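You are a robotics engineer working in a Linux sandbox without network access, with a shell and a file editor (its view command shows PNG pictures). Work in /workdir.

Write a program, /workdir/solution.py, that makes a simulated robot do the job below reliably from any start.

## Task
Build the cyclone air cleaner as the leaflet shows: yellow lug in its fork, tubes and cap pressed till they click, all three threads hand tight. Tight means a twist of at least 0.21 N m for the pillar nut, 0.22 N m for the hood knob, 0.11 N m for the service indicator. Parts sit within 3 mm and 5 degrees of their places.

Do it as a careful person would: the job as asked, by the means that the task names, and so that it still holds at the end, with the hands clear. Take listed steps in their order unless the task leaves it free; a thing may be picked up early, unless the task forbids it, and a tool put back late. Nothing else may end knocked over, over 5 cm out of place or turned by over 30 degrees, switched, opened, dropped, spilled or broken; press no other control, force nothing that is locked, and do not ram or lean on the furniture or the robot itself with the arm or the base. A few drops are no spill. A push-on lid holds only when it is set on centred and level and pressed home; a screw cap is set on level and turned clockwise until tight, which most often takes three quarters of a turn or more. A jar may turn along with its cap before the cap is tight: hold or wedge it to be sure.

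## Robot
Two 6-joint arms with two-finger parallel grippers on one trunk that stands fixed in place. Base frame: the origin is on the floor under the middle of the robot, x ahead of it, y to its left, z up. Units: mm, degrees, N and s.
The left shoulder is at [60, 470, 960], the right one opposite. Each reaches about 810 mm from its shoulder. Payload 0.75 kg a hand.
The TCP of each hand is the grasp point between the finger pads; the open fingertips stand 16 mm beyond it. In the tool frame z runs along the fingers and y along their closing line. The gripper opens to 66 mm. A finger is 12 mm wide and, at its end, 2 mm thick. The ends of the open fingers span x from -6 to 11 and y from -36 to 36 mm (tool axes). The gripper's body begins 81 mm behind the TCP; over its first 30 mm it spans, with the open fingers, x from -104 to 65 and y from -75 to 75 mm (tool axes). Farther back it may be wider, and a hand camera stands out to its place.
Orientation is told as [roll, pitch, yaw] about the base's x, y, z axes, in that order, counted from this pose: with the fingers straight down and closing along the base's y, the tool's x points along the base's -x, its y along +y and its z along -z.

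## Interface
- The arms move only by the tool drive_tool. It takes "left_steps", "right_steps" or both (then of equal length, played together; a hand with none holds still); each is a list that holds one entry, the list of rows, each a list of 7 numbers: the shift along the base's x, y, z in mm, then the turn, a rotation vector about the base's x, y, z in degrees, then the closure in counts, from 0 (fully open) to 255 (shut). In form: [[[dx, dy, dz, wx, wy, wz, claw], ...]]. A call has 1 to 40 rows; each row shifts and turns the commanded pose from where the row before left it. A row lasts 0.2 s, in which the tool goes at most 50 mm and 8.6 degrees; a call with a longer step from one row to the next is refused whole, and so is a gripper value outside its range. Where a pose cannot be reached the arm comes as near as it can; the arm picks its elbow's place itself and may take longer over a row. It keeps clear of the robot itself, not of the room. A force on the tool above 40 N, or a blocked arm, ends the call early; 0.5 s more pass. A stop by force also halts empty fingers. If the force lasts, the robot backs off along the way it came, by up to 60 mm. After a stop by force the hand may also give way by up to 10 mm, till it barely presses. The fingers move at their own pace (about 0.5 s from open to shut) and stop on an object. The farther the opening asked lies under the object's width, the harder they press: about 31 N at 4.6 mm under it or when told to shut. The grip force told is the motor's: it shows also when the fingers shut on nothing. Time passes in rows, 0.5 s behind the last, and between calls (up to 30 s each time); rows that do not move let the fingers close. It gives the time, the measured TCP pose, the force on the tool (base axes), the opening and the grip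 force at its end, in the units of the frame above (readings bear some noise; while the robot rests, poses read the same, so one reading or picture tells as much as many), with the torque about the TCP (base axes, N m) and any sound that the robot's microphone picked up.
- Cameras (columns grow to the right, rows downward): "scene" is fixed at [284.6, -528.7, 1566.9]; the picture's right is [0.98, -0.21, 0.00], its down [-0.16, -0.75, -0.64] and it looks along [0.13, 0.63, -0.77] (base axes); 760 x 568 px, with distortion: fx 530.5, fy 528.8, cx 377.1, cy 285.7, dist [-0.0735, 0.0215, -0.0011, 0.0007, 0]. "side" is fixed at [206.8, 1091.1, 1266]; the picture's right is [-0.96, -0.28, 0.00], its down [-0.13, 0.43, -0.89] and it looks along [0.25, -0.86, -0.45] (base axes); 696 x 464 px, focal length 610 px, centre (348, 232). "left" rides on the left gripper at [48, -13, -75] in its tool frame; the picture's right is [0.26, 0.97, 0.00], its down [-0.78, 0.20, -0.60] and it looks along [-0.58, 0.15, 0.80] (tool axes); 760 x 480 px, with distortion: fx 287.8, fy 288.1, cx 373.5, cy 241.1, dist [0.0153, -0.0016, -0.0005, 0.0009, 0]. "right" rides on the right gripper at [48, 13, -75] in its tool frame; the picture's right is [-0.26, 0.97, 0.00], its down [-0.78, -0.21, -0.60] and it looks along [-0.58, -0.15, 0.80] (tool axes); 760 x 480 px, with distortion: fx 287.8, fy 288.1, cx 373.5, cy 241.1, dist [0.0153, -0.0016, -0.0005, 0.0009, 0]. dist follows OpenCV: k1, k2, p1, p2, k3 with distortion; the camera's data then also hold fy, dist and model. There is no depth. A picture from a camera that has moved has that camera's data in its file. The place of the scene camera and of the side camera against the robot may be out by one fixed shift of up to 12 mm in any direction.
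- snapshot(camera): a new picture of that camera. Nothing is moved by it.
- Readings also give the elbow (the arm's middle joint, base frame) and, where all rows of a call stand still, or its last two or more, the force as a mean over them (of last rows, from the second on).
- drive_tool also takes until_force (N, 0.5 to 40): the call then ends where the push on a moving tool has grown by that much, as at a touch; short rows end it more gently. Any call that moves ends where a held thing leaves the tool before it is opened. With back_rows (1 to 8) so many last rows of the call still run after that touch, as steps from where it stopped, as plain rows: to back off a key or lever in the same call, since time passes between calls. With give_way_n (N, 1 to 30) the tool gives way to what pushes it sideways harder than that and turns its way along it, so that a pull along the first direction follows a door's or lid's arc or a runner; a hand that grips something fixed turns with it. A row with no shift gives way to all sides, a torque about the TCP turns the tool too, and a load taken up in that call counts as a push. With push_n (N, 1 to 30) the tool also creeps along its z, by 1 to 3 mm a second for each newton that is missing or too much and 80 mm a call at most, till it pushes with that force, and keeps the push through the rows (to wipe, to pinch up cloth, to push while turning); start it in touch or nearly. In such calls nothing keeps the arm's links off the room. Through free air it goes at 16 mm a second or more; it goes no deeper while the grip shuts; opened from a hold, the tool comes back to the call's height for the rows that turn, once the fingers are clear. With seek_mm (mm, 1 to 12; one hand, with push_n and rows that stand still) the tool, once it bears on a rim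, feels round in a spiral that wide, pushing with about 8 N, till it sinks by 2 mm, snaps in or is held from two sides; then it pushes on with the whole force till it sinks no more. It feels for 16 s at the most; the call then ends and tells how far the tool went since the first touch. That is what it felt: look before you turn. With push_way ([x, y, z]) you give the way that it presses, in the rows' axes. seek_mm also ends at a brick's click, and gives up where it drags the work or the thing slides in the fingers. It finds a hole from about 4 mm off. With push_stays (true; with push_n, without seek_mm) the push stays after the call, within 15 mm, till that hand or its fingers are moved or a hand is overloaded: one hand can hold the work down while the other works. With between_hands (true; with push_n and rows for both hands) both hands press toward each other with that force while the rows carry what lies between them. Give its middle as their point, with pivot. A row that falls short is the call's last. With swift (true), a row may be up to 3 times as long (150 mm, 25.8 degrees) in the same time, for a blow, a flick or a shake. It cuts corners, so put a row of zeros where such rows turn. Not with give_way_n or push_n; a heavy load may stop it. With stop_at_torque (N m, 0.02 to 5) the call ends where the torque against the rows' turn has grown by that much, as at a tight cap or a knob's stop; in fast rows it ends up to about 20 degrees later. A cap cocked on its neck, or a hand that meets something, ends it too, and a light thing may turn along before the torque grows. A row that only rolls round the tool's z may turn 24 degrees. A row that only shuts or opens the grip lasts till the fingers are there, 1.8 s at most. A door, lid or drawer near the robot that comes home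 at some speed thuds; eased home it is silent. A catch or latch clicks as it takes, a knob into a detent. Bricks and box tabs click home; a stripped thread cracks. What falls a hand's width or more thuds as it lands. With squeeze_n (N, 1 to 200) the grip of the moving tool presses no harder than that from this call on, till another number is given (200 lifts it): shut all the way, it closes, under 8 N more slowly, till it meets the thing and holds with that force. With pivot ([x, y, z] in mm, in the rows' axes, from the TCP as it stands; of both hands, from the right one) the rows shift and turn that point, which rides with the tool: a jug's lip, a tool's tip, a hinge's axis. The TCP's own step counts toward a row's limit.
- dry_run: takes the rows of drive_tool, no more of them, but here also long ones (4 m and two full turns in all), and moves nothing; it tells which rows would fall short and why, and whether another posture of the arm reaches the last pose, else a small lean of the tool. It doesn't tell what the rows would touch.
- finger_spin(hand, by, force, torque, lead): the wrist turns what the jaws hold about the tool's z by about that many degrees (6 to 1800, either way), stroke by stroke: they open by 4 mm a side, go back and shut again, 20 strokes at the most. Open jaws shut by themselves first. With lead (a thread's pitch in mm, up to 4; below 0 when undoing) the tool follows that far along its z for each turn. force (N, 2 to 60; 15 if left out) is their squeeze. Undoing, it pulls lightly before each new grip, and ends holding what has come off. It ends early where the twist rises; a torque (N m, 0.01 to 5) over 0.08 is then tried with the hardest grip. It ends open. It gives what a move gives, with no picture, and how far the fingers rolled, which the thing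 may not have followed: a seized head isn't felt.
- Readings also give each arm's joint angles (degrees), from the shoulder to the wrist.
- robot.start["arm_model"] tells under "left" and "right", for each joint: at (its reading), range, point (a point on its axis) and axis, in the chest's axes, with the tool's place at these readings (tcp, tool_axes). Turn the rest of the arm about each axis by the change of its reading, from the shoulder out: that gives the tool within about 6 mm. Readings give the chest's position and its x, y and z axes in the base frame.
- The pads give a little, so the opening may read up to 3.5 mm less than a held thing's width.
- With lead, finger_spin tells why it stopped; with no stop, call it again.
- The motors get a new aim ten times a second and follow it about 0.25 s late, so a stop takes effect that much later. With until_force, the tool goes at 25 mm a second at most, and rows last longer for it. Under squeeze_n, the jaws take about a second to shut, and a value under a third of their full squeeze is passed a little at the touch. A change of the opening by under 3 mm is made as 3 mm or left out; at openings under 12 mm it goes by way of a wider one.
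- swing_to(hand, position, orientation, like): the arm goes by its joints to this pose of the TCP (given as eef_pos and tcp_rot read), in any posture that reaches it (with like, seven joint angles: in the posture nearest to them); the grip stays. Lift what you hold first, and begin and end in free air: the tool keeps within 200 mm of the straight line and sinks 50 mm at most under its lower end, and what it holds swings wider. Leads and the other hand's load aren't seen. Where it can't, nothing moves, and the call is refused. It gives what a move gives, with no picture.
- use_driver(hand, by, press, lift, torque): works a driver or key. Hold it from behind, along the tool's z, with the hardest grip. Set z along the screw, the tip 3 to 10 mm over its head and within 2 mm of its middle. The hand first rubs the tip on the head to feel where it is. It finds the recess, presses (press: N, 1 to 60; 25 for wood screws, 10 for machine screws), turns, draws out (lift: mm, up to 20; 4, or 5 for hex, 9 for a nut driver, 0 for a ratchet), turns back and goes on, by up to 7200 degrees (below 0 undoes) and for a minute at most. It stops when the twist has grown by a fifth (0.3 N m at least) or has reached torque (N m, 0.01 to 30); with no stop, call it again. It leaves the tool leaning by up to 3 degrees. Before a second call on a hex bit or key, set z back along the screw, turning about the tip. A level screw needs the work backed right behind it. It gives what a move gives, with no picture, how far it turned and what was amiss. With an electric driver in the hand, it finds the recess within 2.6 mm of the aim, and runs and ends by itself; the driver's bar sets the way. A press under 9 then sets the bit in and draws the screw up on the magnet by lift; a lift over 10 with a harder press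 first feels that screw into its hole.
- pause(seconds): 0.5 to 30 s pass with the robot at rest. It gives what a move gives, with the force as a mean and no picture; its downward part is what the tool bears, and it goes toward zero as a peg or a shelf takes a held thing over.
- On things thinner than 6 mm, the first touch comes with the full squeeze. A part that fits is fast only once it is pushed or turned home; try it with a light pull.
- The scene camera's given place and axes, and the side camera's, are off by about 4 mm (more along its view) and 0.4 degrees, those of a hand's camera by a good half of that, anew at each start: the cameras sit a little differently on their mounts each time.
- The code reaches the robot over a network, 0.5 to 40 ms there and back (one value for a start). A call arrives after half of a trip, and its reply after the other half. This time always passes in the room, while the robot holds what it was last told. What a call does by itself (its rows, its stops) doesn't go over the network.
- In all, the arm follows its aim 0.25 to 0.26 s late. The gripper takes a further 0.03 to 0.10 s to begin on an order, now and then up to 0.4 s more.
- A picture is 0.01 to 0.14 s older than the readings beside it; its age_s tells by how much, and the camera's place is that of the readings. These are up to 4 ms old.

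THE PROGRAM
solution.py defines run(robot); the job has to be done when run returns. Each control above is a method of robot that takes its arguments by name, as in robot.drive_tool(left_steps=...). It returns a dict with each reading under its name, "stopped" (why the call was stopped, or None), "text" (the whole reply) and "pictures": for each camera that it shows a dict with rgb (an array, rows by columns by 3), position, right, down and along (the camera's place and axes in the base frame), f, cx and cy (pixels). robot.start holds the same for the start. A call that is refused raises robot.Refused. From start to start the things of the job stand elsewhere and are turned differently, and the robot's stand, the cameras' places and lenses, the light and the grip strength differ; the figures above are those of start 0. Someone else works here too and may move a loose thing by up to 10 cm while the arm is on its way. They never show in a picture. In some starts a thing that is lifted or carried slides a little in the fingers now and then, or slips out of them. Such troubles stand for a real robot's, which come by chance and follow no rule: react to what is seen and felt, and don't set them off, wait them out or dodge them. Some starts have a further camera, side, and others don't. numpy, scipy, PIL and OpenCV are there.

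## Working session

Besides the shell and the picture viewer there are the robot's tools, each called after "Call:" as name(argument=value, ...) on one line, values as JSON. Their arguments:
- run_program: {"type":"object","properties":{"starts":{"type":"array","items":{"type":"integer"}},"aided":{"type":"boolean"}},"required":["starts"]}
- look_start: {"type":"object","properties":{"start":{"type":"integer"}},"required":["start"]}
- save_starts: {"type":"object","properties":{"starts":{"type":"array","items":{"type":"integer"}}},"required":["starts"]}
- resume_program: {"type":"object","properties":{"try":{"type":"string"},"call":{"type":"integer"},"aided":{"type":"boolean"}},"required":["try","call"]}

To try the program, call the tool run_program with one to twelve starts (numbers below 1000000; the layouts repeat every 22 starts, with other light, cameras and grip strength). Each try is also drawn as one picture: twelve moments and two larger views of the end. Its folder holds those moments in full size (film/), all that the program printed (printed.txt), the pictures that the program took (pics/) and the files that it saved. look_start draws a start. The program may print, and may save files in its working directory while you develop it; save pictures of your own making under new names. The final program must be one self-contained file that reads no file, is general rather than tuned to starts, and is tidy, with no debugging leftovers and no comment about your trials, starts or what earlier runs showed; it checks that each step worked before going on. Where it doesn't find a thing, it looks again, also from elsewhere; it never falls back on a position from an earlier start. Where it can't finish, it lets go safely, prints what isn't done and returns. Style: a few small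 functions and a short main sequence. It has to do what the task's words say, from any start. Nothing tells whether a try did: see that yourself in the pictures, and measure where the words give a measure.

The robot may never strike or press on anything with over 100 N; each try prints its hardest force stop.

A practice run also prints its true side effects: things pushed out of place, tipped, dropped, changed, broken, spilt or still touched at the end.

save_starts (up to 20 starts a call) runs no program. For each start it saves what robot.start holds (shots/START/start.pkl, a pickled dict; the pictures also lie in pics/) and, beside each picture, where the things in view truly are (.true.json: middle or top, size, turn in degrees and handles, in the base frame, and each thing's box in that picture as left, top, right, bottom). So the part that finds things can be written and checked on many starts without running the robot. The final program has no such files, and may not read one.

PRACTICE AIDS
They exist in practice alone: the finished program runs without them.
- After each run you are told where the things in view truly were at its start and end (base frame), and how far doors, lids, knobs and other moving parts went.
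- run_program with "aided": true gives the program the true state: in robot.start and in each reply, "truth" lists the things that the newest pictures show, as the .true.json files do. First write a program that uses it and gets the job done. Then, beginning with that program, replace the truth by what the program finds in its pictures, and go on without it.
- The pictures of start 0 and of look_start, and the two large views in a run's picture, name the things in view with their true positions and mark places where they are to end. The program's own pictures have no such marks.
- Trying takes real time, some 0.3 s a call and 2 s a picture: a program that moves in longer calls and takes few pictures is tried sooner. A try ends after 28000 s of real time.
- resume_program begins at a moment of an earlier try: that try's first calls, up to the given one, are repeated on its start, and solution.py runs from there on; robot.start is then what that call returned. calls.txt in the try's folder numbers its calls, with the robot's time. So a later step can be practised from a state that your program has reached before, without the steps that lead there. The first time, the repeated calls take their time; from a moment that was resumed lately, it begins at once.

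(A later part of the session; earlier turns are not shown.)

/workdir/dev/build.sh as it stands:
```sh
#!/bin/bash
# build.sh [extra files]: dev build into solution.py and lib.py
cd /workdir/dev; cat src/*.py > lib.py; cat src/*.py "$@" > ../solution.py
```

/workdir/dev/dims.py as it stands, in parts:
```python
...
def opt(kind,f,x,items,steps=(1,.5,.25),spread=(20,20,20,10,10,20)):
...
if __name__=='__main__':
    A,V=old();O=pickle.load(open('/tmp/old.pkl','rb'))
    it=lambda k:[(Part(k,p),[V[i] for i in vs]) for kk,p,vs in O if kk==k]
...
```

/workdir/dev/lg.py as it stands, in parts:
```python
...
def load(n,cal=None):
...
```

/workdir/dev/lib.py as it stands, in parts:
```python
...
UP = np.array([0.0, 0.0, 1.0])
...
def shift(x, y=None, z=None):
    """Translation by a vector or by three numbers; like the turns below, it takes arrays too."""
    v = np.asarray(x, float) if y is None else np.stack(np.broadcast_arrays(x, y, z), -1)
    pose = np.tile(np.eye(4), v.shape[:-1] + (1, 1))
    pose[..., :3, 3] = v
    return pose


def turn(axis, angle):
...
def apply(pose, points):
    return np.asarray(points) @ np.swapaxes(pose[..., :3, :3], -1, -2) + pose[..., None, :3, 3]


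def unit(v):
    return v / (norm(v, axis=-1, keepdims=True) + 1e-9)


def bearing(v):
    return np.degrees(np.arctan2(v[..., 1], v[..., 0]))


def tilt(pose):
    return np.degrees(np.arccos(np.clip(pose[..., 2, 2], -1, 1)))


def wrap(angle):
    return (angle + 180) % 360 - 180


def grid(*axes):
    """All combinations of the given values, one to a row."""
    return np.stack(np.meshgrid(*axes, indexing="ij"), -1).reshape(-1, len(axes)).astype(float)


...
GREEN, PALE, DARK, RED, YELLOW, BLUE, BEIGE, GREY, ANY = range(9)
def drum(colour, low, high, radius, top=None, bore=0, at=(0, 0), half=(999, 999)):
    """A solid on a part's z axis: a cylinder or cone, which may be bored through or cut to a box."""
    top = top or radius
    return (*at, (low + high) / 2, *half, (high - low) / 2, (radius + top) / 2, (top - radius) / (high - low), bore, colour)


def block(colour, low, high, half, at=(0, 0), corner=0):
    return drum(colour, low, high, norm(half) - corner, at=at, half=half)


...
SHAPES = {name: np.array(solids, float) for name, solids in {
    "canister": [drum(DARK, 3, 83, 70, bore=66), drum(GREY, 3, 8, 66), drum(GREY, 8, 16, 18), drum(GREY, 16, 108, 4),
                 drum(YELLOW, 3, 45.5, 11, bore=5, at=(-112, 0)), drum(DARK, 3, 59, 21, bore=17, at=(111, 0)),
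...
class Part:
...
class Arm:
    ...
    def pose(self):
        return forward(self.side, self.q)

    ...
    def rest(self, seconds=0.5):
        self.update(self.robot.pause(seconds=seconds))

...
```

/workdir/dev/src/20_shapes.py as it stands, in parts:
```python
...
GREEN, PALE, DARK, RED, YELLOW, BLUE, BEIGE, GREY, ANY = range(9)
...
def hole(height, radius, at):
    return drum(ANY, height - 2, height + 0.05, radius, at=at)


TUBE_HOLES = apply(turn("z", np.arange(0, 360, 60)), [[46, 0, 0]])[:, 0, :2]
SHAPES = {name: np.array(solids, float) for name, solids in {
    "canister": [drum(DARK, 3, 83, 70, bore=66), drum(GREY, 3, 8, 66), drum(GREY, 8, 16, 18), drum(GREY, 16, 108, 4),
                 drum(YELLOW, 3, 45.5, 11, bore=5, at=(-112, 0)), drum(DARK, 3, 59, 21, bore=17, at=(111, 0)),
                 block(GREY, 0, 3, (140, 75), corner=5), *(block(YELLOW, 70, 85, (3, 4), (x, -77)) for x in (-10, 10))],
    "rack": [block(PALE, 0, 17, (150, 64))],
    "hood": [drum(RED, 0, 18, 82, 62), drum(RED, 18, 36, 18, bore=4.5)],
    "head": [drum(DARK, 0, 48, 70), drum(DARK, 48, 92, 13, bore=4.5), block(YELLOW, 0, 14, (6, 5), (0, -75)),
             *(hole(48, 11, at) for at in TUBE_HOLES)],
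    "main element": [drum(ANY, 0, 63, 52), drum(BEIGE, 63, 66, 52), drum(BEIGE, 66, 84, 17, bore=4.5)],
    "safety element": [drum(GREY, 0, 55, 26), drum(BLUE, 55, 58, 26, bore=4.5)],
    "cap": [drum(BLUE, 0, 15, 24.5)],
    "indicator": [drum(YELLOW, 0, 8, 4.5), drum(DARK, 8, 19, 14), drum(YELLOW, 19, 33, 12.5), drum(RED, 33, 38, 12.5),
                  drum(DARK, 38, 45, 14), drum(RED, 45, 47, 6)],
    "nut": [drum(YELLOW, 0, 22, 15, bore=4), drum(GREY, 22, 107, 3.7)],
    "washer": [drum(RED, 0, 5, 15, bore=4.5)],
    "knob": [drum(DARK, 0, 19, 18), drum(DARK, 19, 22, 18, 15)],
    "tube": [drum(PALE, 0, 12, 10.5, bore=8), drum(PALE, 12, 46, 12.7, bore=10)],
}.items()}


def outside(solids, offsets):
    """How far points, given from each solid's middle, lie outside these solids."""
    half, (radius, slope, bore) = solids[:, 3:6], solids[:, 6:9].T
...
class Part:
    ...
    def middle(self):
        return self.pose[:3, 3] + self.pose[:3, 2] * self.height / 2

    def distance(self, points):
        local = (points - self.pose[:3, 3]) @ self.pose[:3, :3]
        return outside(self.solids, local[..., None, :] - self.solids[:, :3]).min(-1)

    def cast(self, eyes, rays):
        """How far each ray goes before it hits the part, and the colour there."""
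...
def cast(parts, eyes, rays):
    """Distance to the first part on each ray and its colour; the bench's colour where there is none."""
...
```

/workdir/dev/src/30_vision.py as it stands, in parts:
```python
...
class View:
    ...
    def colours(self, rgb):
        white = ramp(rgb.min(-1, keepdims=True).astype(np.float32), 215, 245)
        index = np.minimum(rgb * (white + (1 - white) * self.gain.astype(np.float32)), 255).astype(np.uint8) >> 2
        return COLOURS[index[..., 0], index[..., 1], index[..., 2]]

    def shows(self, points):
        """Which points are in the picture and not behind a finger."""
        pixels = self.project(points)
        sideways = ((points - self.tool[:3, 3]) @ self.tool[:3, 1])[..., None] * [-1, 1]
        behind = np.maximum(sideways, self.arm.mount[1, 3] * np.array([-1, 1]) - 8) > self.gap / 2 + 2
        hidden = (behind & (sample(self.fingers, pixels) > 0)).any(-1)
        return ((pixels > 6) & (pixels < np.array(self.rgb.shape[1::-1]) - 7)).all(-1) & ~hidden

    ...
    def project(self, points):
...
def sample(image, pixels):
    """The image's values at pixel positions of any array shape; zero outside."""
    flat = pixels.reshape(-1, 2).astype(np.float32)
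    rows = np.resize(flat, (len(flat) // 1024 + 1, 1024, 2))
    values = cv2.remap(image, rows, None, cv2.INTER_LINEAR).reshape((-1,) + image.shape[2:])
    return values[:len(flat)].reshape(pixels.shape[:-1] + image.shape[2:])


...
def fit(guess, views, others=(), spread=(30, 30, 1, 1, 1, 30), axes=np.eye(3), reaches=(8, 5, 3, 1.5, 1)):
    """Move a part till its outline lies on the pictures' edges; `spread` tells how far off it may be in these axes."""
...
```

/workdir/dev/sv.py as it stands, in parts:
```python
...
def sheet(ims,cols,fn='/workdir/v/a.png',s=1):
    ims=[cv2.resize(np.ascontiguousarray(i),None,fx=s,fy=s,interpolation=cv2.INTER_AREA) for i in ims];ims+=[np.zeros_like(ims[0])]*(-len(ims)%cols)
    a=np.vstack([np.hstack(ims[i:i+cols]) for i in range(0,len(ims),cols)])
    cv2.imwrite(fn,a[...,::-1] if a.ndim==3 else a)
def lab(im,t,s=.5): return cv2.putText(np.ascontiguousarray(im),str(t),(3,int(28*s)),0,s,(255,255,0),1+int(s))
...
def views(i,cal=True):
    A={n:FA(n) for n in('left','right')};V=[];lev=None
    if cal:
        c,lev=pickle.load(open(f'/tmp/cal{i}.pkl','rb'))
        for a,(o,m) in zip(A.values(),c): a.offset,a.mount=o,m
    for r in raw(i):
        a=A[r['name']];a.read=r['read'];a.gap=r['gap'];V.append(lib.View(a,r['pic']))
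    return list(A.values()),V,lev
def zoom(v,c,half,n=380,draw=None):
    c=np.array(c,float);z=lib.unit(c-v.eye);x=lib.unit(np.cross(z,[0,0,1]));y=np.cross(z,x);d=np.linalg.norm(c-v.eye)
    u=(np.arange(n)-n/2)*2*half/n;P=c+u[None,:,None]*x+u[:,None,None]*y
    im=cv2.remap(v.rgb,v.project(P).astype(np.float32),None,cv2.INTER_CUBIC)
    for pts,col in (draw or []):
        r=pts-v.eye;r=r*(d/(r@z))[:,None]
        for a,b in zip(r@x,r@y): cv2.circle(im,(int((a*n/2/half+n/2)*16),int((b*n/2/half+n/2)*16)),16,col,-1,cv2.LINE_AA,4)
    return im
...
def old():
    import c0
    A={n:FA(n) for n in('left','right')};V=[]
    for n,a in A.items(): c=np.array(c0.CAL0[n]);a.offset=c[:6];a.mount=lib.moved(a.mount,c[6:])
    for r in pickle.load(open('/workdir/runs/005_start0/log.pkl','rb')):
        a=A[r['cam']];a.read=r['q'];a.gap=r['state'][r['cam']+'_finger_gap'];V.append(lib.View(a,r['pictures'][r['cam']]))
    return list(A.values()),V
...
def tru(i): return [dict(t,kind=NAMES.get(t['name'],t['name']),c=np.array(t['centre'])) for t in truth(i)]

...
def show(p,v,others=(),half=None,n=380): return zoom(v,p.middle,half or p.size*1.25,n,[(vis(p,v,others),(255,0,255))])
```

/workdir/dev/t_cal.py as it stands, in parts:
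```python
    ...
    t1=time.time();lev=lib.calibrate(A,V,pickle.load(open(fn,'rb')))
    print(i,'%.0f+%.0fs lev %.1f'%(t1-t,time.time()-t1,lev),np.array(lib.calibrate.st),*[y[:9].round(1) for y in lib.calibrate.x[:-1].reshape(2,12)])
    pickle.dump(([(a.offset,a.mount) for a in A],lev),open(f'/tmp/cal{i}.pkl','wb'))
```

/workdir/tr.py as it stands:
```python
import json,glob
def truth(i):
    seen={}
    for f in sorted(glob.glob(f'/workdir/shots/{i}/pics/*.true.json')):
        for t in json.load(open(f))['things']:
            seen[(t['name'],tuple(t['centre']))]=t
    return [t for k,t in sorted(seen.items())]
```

View /workdir/v/a.png

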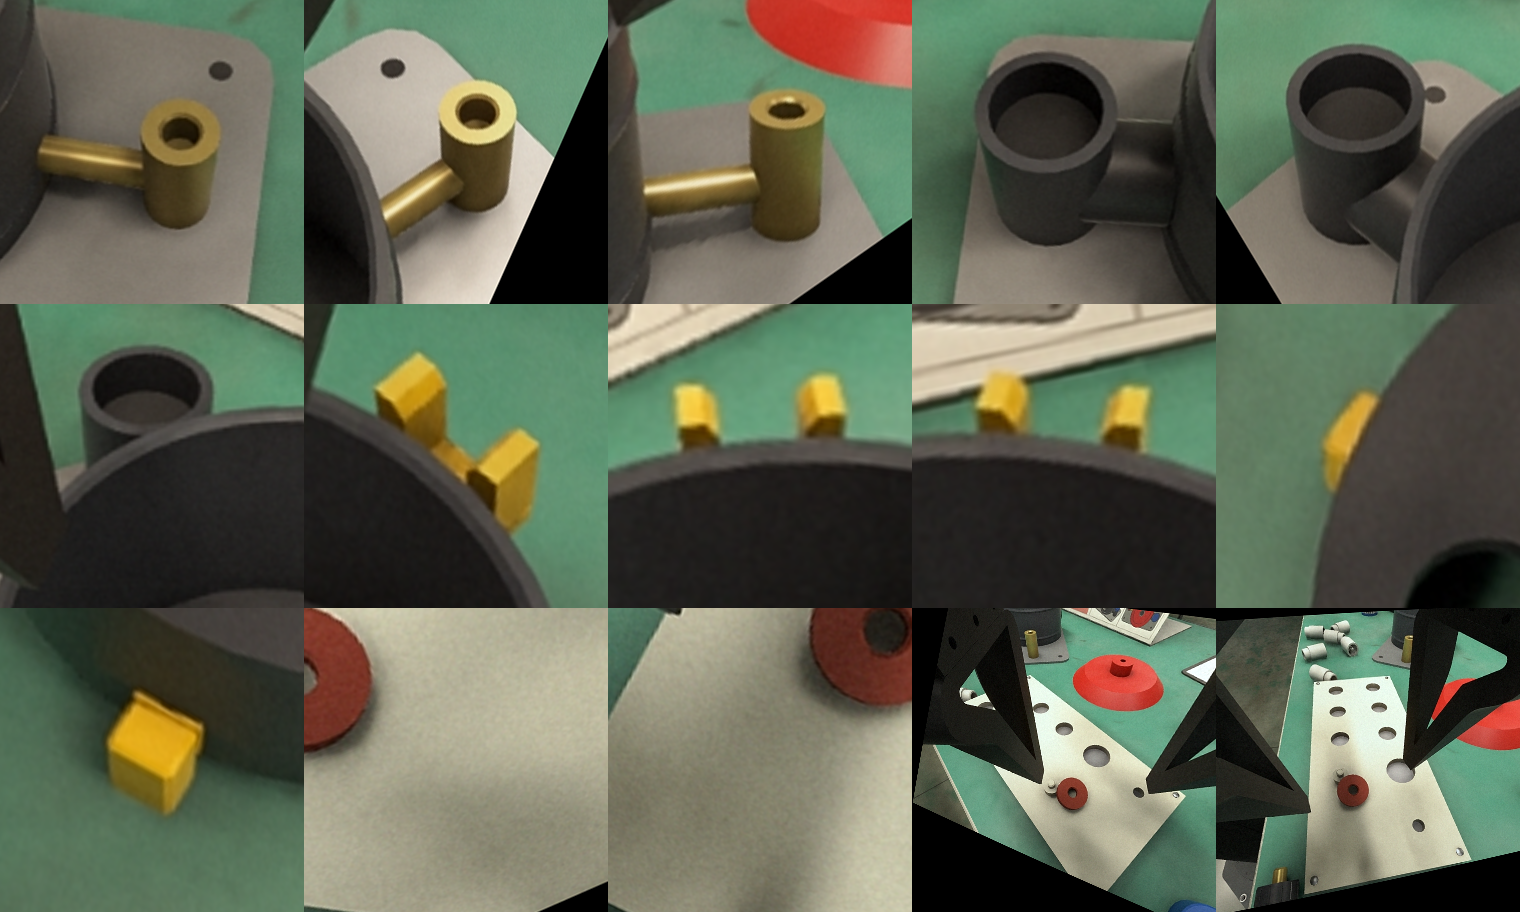

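```bash
cd /workdir/dev; export OMP_NUM_THREADS=1 OPENBLAS_NUM_THREADS=1; cat > t2.py <<'E'
from dims import *
A,V=old();O=pickle.load(open('/tmp/old.pkl','rb'))
it=lambda k:[(Part(k,p),[V[i] for i in vs]) for kk,p,vs in O if kk==k]
if sys.argv[1]=='c':
  opt('canister',lambda H,b,pl,fl,bo,bh,sr,px,pr,ph,pb,ox,orr,oh,ob,fx,fh,fy:[drum(DARK,pl,H,70,bore=b),drum(GREY,pl,fl,b),drum(GREY,fl,bh,bo),drum(GREY,bh,108,sr),drum(YELLOW,pl,ph,pr,bore=pb,at=(-px,0)),drum(DARK,pl,oh,orr,bore=ob,at=(ox,0)),block(GREY,0,pl,(140,75),corner=6),*(block(YELLOW,66,fh,(2.5,4.5),(x,-fy)) for x in(-fx,fx))],
    [83,66,3,8,18,16,4,112,11,45.5,5,111,21,59,17,10,85,76.5],it('canister'),steps=(1,.5))
else:
  g=grid(np.arange(330,500,.5),np.arange(-220,130,.5),[754.7]).reshape(340,700,3)
  ims=np.array([np.where(v.shows(g)[...,None]&(sample(v.free,v.project(g))>0)[...,None],sample(v.rgb,v.project(g)),np.nan) for v in V[19:27]])
  im=np.nan_to_num(np.nanmedian(ims,0)).astype(np.uint8);im=cv2.resize(im,None,fx=2,fy=2,interpolation=cv2.INTER_CUBIC)
  for y in range(-220,130,20): cv2.putText(im,str(y),((y+220)*4,12),0,.4,(255,0,255));im[:25,(y+220)*4]=255,0,255
  for x in range(340,500,20): cv2.putText(im,str(x),(0,(x-330)*4),0,.4,(255,0,255));im[(x-330)*4,:35]=255,0,255
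  sheet([im],1)
E
python t2.py c & python t2.py r 2>/dev/null; wait
```

```text
canister 0.50->0.59 {'H': 83.0, 'b': 65.5, 'pl': 2.5, 'fl': 6.5, 'bo': 18.0, 'bh': 14.0, 'sr': 4.0, 'px': 113.0, 'pr': 11.0, 'ph': 43.5, 'pb': 6.0, 'ox': 110.0, 'orr': 21.0, 'oh': 60.5, 'ob': 17.0, 'fx': 10.5, 'fh': 86.0, 'fy': 76.5} [([598.8, 265.4, 738.6], 0.3)]
```

View /workdir/v/a.png

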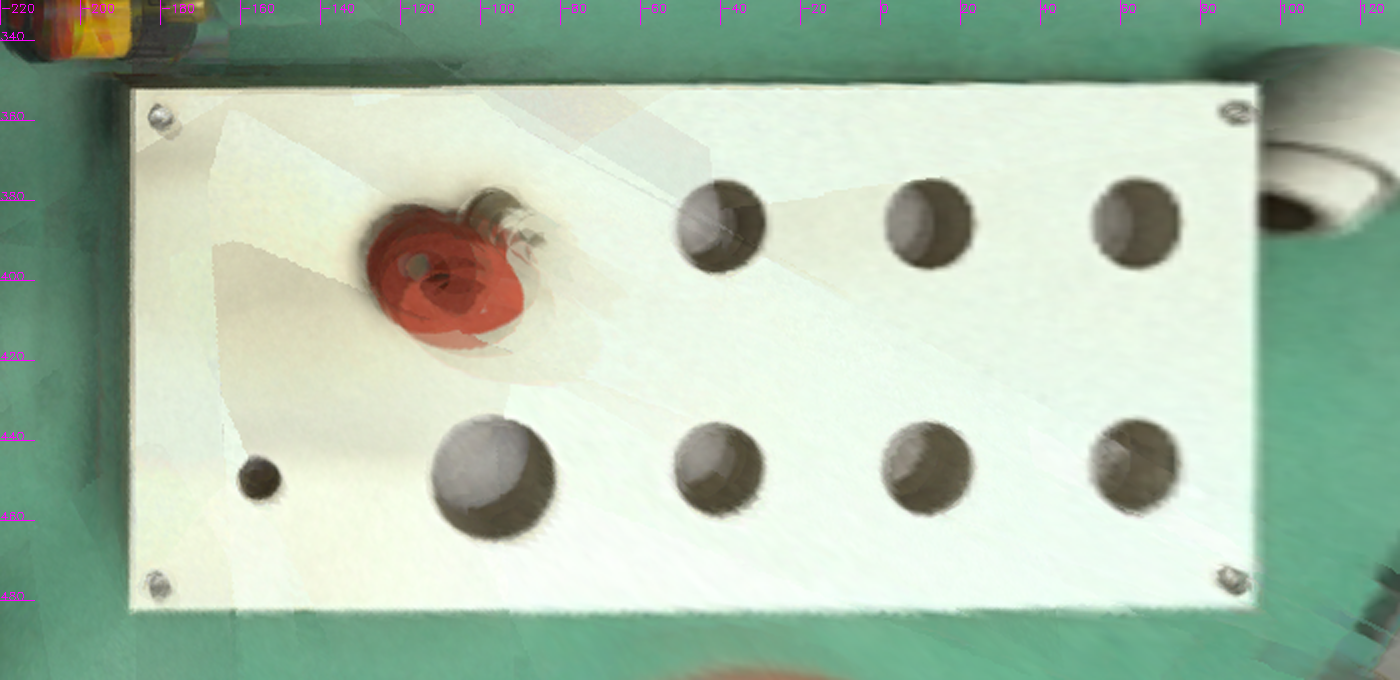

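```bash
cd /workdir/dev; python - <<'E'
import re
s=open('src/20_shapes.py').read()
a=s.index('SHAPES = {');b=s.index('}.items()}')
s=s[:a]+'''SHAPES = {name: np.array(solids, float) for name, solids in {
    "rack": [block(PALE, 0, 18, (65, 140)), *(hole(18, 11.5, at) for at in grid((-30, 30), (6, 58, 110))),
             hole(18, 15.6, (32, -50)), hole(18, 5.5, (32, -108)),
             drum(PALE, 18, 26, 7.5, at=(-32, -50)), drum(PALE, 26, 35, 3.5, at=(-32, -50))],
    "canister": [drum(DARK, 3, 84, 70, bore=65.5), drum(GREY, 3, 7.5, 65.5), drum(GREY, 7.5, 15, 18),
                 drum(GREY, 15, 108, 4), drum(YELLOW, 3, 44.5, 11, bore=6, at=(-112.5, 0)),
                 drum(DARK, 3, 61, 21, bore=17, at=(110.5, 0)), block(GREY, 0, 3, (140, 75), corner=6),
                 *(block(YELLOW, 66, 87, (2.5, 4.5), (x, -76.5)) for x in (-10.5, 10.5))],
    "head": [drum(DARK, 0, 48, 70), drum(DARK, 48, 92, 13, bore=4.5), block(YELLOW, 1, 17, (6, 5), (0, -75)),
             *(hole(48, 11, at) for at in TUBE_HOLES)],
    "main element": [drum(BEIGE, 0, 6, 52), drum(ANY, 6, 60, 51), drum(BEIGE, 60, 66, 52), drum(BEIGE, 66, 84, 17, bore=4.5)],
    "hood": [drum(RED, 0, 18, 82, 62), drum(RED, 18, 36, 18, bore=4.5)],
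    "safety element": [drum(BLUE, 0, 5, 26), drum(GREY, 5, 53, 25.5), drum(BLUE, 53, 58, 26, bore=4.5)],
    "cap": [drum(BLUE, 0, 14.7, 24.3)],
    "nut": [drum(YELLOW, 0, 20, 15, bore=4), drum(GREY, 20, 95, 3.5), drum(GREY, 95, 107, 3)],
    "indicator": [drum(YELLOW, 0, 8.5, 4.5), drum(DARK, 8.5, 20.5, 13.5), drum(YELLOW, 20.5, 33.5, 12.7),
                  drum(RED, 33.5, 38.2, 12.7), drum(DARK, 38.2, 43.2, 13.5), drum(DARK, 43.2, 45.2, 13.5, 11.5),
                  drum(RED, 45.2, 47.2, 5)],
    "washer": [drum(RED, 0, 5, 15, bore=4.7)],
    "knob": [drum(DARK, 0, 19, 18), drum(DARK, 19, 22, 18, 15)],
    "tube": [drum(PALE, 0, 1.3, 9.7, 11, bore=8.2), drum(PALE, 1.3, 12, 11, bore=8.2), drum(PALE, 12, 46, 13.5, bore=11)],
'''+s[b:]
open('src/20_shapes.py','w').write(s)
E
cat > src/55_find.py <<'E'


# ---------------------------------------------------------------- finding parts

CELL, LAYERS = 3, np.array([4, 14, 24, 46, 62, 84])
# The ways in which a part may rest: its tilt and the height of its middle over the bench.
RESTING = {"cap": [(0, 7)], "nut": [(97, 8), (0, 58)], "indicator": [(90, 14), (0, 33), (180, 24)],
           "washer": [(0, 3), (0, 24)], "knob": [(0, 11), (0, 28), (90, 18), (180, 11)],
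           "tube": [(90, 13.5), (0, 23), (0, 33), (180, 23)]}


def placed(kind, middle, yaw=0, lean=0):
    part = Part(kind, shift(middle) @ turn("z", yaw) @ turn("y", lean))
    part.pose = part.pose @ shift(0, 0, -part.height / 2)
    return part


def best_views(views, part, others, count=5):
    """The views that show the part largest and least hidden."""
    def worth(view):
        points = part.middle + 0.5 * part.size * grid((-1, 0, 1), (-1, 0, 1), (0.2,))
        far = norm(points - view.eye, axis=1)
        clear = cast(others, view.eye, unit(points - view.eye))[0] > far - 5
        return (view.shows(points) & clear).mean() ** 2 * (view.eye[2] - part.middle[2]) / far.mean() ** 2

    return sorted(views, key=worth, reverse=True)[:count]


class Chart:
    """The colours that the views agree on, in level layers over a stretch of the bench."""

    def __init__(self, views, level, low, high):
        self.views, self.level, self.low = views, level, np.array(low)
        self.cells = np.moveaxis(np.mgrid[low[0]:high[0]:CELL, low[1]:high[1]:CELL], 0, -1)
        self.layers = []
        for z in level + LAYERS:
            points = np.dstack([self.cells, np.full(self.cells.shape[:2], z)])
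            total, count = 0, 1e-3
            for view in views:
                pixels, drop = view.project(points), view.eye[2] - z
                weight = sample(view.free, pixels) * (drop / norm(points - view.eye, axis=-1)) ** 5 * 300 / drop
                weight = weight[..., None].astype(np.float32)
                total, count = total + weight * view.colours(sample(view.smooth, pixels)), count + weight
            self.layers.append(np.moveaxis(total / count, -1, 0).copy())

    def likeness(self, part):
        """For each cell, how much the chart there looks like this part, which stands over the origin."""
        steps = np.arange(-(part.size // CELL) - 4, part.size // CELL + 5) * CELL
        depth, colour = (v.reshape(len(steps), -1) for v in cast([part], grid(steps, steps, [200]), -UP))
        layer = abs(np.minimum(depth, 200)[..., None] + LAYERS - 195).argmin(-1)
        total, count = 0, 0
        for k, c in {*zip(layer.ravel(), colour.ravel())}:
            inner = (layer == k) & (colour == c)
            if c not in (GREEN, ANY):
                around = cv2.dilate(np.uint8(inner), np.ones((7, 7))) * (colour == GREEN)
                kernel, share = inner / inner.sum() - 0.6 * around / max(around.sum(), 1), np.sqrt(inner.sum())
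                total, count = total + share * cv2.filter2D(self.layers[k][c], -1, kernel), count + share
        return total / count

    def guesses(self, kind, lean, height, known, count):
        """The likeliest places and turns of a part that rests in one way."""
        yaws = np.arange(0, 360, 15) if lean % 180 or kind in ("rack", "canister", "head") else np.zeros(1)
        maps = np.array([self.likeness(placed(kind, (0, 0, height), yaw, lean)) for yaw in yaws])
        middles = np.dstack([self.cells, np.full(maps.shape[1:], self.level + height)])
        for part in known:
            near = norm(middles - part.middle, axis=-1) < part.size
            maps[:, near] *= part.distance(middles[near] + 2 * UP) > -4
        for _ in range(count):
            k, *cell = np.unravel_index(maps.argmax(), maps.shape)
            guess = placed(kind, middles[*cell], yaws[k], lean)
            if maps[k, *cell] < 0.08:
                return
            guess.like = maps[k, *cell]  # DEV
            yield guess
            maps[np.multiply.outer(abs(wrap(yaws - yaws[k])) < 50, norm(middles - guess.middle, axis=-1) < 14)] = 0

    def find(self, kind, known, count=1):
        """The parts of a kind that fit the pictures best and do not overlap known parts."""
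        tried = []
        for lean, height in RESTING.get(kind, [(0, Part(kind, None).height / 2)]):
            for guess in self.guesses(kind, lean, height, known, 3 + (count if lean % 180 else 0) * 4):
                loose = 25 if kind in RESTING else 1
                tried.append(fit(guess, best_views(self.views, guess, known), known, (20, 20, 6, loose, loose, 30)))
        found = []
        for part in sorted(tried, key=lambda part: -part.quality):
            if not any(overlap(part, other) for other in known + found):
                found.append(part)
        self.rest = found[count:]; self.tried = tried  # DEV
        return found[:count]


def overlap(part, other):
    points = apply(part.pose, grid((-7, 7), (-7, 7), part.height * np.array([0.3, 0.5, 0.7])))
    return norm(part.middle - other.middle) < 14 or (other.distance(points) < 0).mean() > 0.2
E
./build.sh e1.py; cat > t_find.py <<'E'
from sv import *
import time
for i in map(int,sys.argv[1:]):
    A,V,lev=views(i);T=tru(i);t0=time.time();C=lib.Chart(V,lev,(225,-520),(780,820));t1=time.time();K=[];o=[]
    for k in lib.SHAPES:
        f=C.find(k,K,6 if k=='tube' else 1);K+=f;o.append((k,f,C.rest[0].quality if C.rest else 0))
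    s=np.median([p.middle-[t for t in T if t['kind']==p.kind][0]['c'] for p in K if p.kind in('hood','cap','main element','safety element')],0)
    txt=''
    for k,f,r in o:
        e=[min([norm(apply(p.pose,[0,{'head':-5,'canister':-3}.get(k,0),p.height/2])[0]-s-t['c'])+(abs(lib.wrap(bearing(p.pose[:3,0])-t['yaw'])) if k in('head','canister') else 0) for t in T if t['kind']==k] or [0]) for p in f]
        txt+=' %s %d/%d%s'%(k[:3],min(p.quality for p in f)*100,r*100,' ERR%d'%max(e) if max(e)>5 else '')
    print(i,'%.0f+%.0fs'%(t1-t0,time.time()-t1),s.round(),txt,flush=True)
    pickle.dump([(p.kind,p.pose,p.quality) for p in K],open(f'/tmp/parts{i}.pkl','wb'))
E
cat > par.sh <<'E'
#!/bin/bash
# par.sh script.py : run over the 22 layouts on two cores
export OMP_NUM_THREADS=1 OPENBLAS_NUM_THREADS=1; cd /workdir/dev
python $1 $(seq 0 10) > /tmp/o1 2>&1 & python $1 $(seq 11 21) > /tmp/o2 2>&1; wait; cat /tmp/o1 /tmp/o2
E
chmod +x par.sh; time ./par.sh t_find.py
```

```text
0 2+24s [-0.  2. -3.]  rac 79/0 can 60/13 hea 60/0 mai 37/0 hoo 78/0 saf 54/0 cap 65/0 nut 43/22 ind 63/23 was 71/13 kno 65/42 tub 46/20
1 2+25s [-1. -2. -2.]  rac 63/0 can 54/13 hea 62/0 mai 12/0 ERR7 hoo 76/0 saf 55/5 cap 76/0 nut 40/22 ind 41/22 was 72/24 kno 68/55 ERR359 tub 35/30
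2 2+24s [10. -1.  1.]  rac 67/0 can 60/24 hea 59/0 mai 30/0 hoo 74/0 saf 52/9 cap 53/0 nut 40/23 ind 54/26 was 72/25 kno 55/22 tub 41/33
3 1+23s [-1. -4. -2.]  rac 66/0 can 59/0 hea 52/0 ERR65 mai 36/0 hoo 70/0 saf 57/4 cap 75/0 nut 35/31 ind 49/24 was 61/10 kno 54/33 tub 37/23
4 1+24s [ 4. -5.  1.]  rac 73/0 can 61/25 hea 60/0 mai 31/0 hoo 76/0 saf 51/6 cap 69/0 nut 37/26 ERR5 ind 59/27 was 76/24 kno 51/21 tub 26/24 ERR355
5 1+24s [7. 8. 0.]  rac 44/8 can 54/0 hea 56/0 ERR6 mai 6/0 ERR9 hoo 74/0 saf 54/6 ERR5 cap 81/0 nut 38/17 ind 49/10 was 58/20 kno 59/17 tub 33/29 ERR5
6 2+24s [ 1. -1.  1.]  rac 47/13 can 58/21 hea 60/0 mai 37/0 hoo 76/0 saf 54/0 cap 57/0 nut 46/19 ind 51/14 ERR5 was 59/17 kno 55/39 tub 41/37
7 2+25s [1. 9. 2.]  rac 62/0 can 13/13 ERR625 hea 52/0 ERR135 mai 31/0 ERR7 hoo 79/0 saf 47/5 cap 77/0 ERR7 nut 48/17 ind 50/14 ERR6 was 78/14 ERR6 kno 31/29 ERR502 tub 42/23 ERR8
8 2+26s [ 0. -6.  3.]  rac 75/0 can 52/26 hea 55/0 ERR5 mai 33/0 hoo 72/0 saf 50/11 cap 62/0 ERR6 nut 44/18 ind 48/15 was 83/23 kno 68/59 ERR6 tub 42/21 ERR5
9 2+25s [-2. -5.  1.]  rac 45/13 can 54/21 hea 56/0 mai 3/0 ERR547 hoo 72/0 saf 51/0 cap 68/0 nut 39/17 ind 49/27 was 63/22 kno 54/44 tub 35/34 ERR321
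10 2+24s [9. 2. 2.]  rac 71/11 can 56/24 hea 57/0 mai 28/0 hoo 71/0 saf 49/7 cap 71/0 nut 41/22 ind 52/25 was 80/13 kno 45/25 ERR252 tub 34/32
11 2+24s [3. 3. 1.]  rac 69/9 can 56/0 hea 59/0 mai 3/0 ERR432 hoo 77/0 saf 50/0 cap 69/0 nut 39/24 ind 61/11 was 66/17 kno 61/50 ERR216 tub 27/25 ERR477
12 1+24s [ 1. -2. -1.]  rac 77/0 can 62/25 hea 56/0 mai 36/0 hoo 77/0 saf 60/0 cap 68/0 nut 36/26 ind 58/24 was 72/15 kno 59/45 tub 40/23
13 2+24s [-3. -2.  2.]  rac 76/0 can 18/18 ERR601 hea 59/0 mai 31/0 hoo 83/0 saf 54/5 cap 71/0 nut 38/16 ind 62/16 was 74/12 kno 50/29 tub 41/29
14 1+23s [-1. -2.  0.]  rac 62/15 can 20/0 ERR729 hea 57/0 mai 31/0 hoo 78/0 saf 55/11 cap 66/0 nut 54/17 ind 59/20 was 55/19 kno 77/29 tub 37/35
15 1+24s [ 4. -1. -2.]  rac 80/0 can 63/0 hea 61/0 mai 34/0 hoo 82/0 saf 54/14 cap 73/0 nut 45/23 ind 57/10 was 80/22 kno 75/20 ERR462 tub 27/21 ERR357
16 1+23s [-2.  6. -4.]  rac 67/0 can 60/13 hea 61/0 ERR7 mai 31/0 ERR6 hoo 76/0 saf 51/6 cap 73/0 nut 45/21 ind 61/25 was 81/15 kno 68/52 tub 51/20
17 1+24s [8. 4. 0.]  rac 71/0 can 60/24 ERR7 hea 63/0 ERR11 mai 4/0 ERR433 hoo 73/0 saf 48/0 ERR7 cap 41/0 nut 44/17 ind 61/16 was 71/21 kno 25/20 ERR609 tub 46/31 ERR6
18 2+24s [-2.  2. -3.]  rac 78/0 can 61/12 hea 60/0 mai 25/0 hoo 83/0 saf 46/7 cap 69/0 nut 43/15 ind 62/16 was 78/23 kno 72/30 tub 44/26
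19 2+24s [ 1. -4. -0.]  rac 78/0 can 52/19 hea 53/0 mai 39/0 ERR5 hoo 82/0 saf 48/0 cap 70/0 nut 48/26 ind 66/24 ERR5 was 75/18 kno 67/17 tub 45/29
20 2+26s [11. -8.  5.]  rac 69/0 can 54/3 hea 53/0 ERR9 mai 8/0 ERR13 hoo 79/0 ERR5 saf 46/0 ERR5 cap 66/0 ERR9 nut 37/29 ind 49/14 ERR8 was 69/17 ERR7 kno 51/23 ERR7 tub 24/23 ERR323
21 2+25s [ 1.  3. -1.]  rac 75/0 can 47/11 hea 55/0 mai 28/0 hoo 72/0 saf 51/0 cap 73/0 nut 42/19 ind 54/24 was 82/13 kno 70/42 tub 36/20
real	4m50.883s
user	9m30.669s
sys	0m1.197s
```

```bash
cd /workdir/dev; export OMP_NUM_THREADS=1 OPENBLAS_NUM_THREADS=1; cat > t3.py <<'E'
from sv import *
ims=[]
for a in sys.argv[1:]:
    i,k=a.split(':');i=int(i);k=[n for n in lib.SHAPES if n.startswith(k)][0]
    A,V,lev=views(i);T=tru(i);K=[Part(*p) for p in pickle.load(open(f'/tmp/parts{i}.pkl','rb'))]
    s=np.median([p.middle-[t for t in T if t['kind']==p.kind][0]['c'] for p in K if p.kind in('hood','cap','washer','safety element')],0)
    F=[p for p in K if p.kind==k];TT=[t for t in T if t['kind']==k]
    p=max(F,key=lambda p:min(norm(p.middle-s-t['c']) for t in TT));t=max(TT,key=lambda t:min(norm(p.middle-s-t['c']) for p in F))
    O=[o for o in K if o is not p];ims.append(lab(show(p,lib.best_views(V,p,O)[0],O,p.size*1.6,250),a+' %.2f z%.0f t%.0f'%(p.quality,p.middle[2]-lev,tilt(p.pose))))
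    g=lib.placed(k,t['c']+s);ims+=[zoom(v,g.middle,g.size*1.6,250) for v in lib.best_views(V,g,O)[:2]]
sheet(ims,6)
E
python t3.py 1:mai 9:mai 4:tub 9:tub 11:tub 20:tub 1:kno 7:kno
```

```text
(no output)
```

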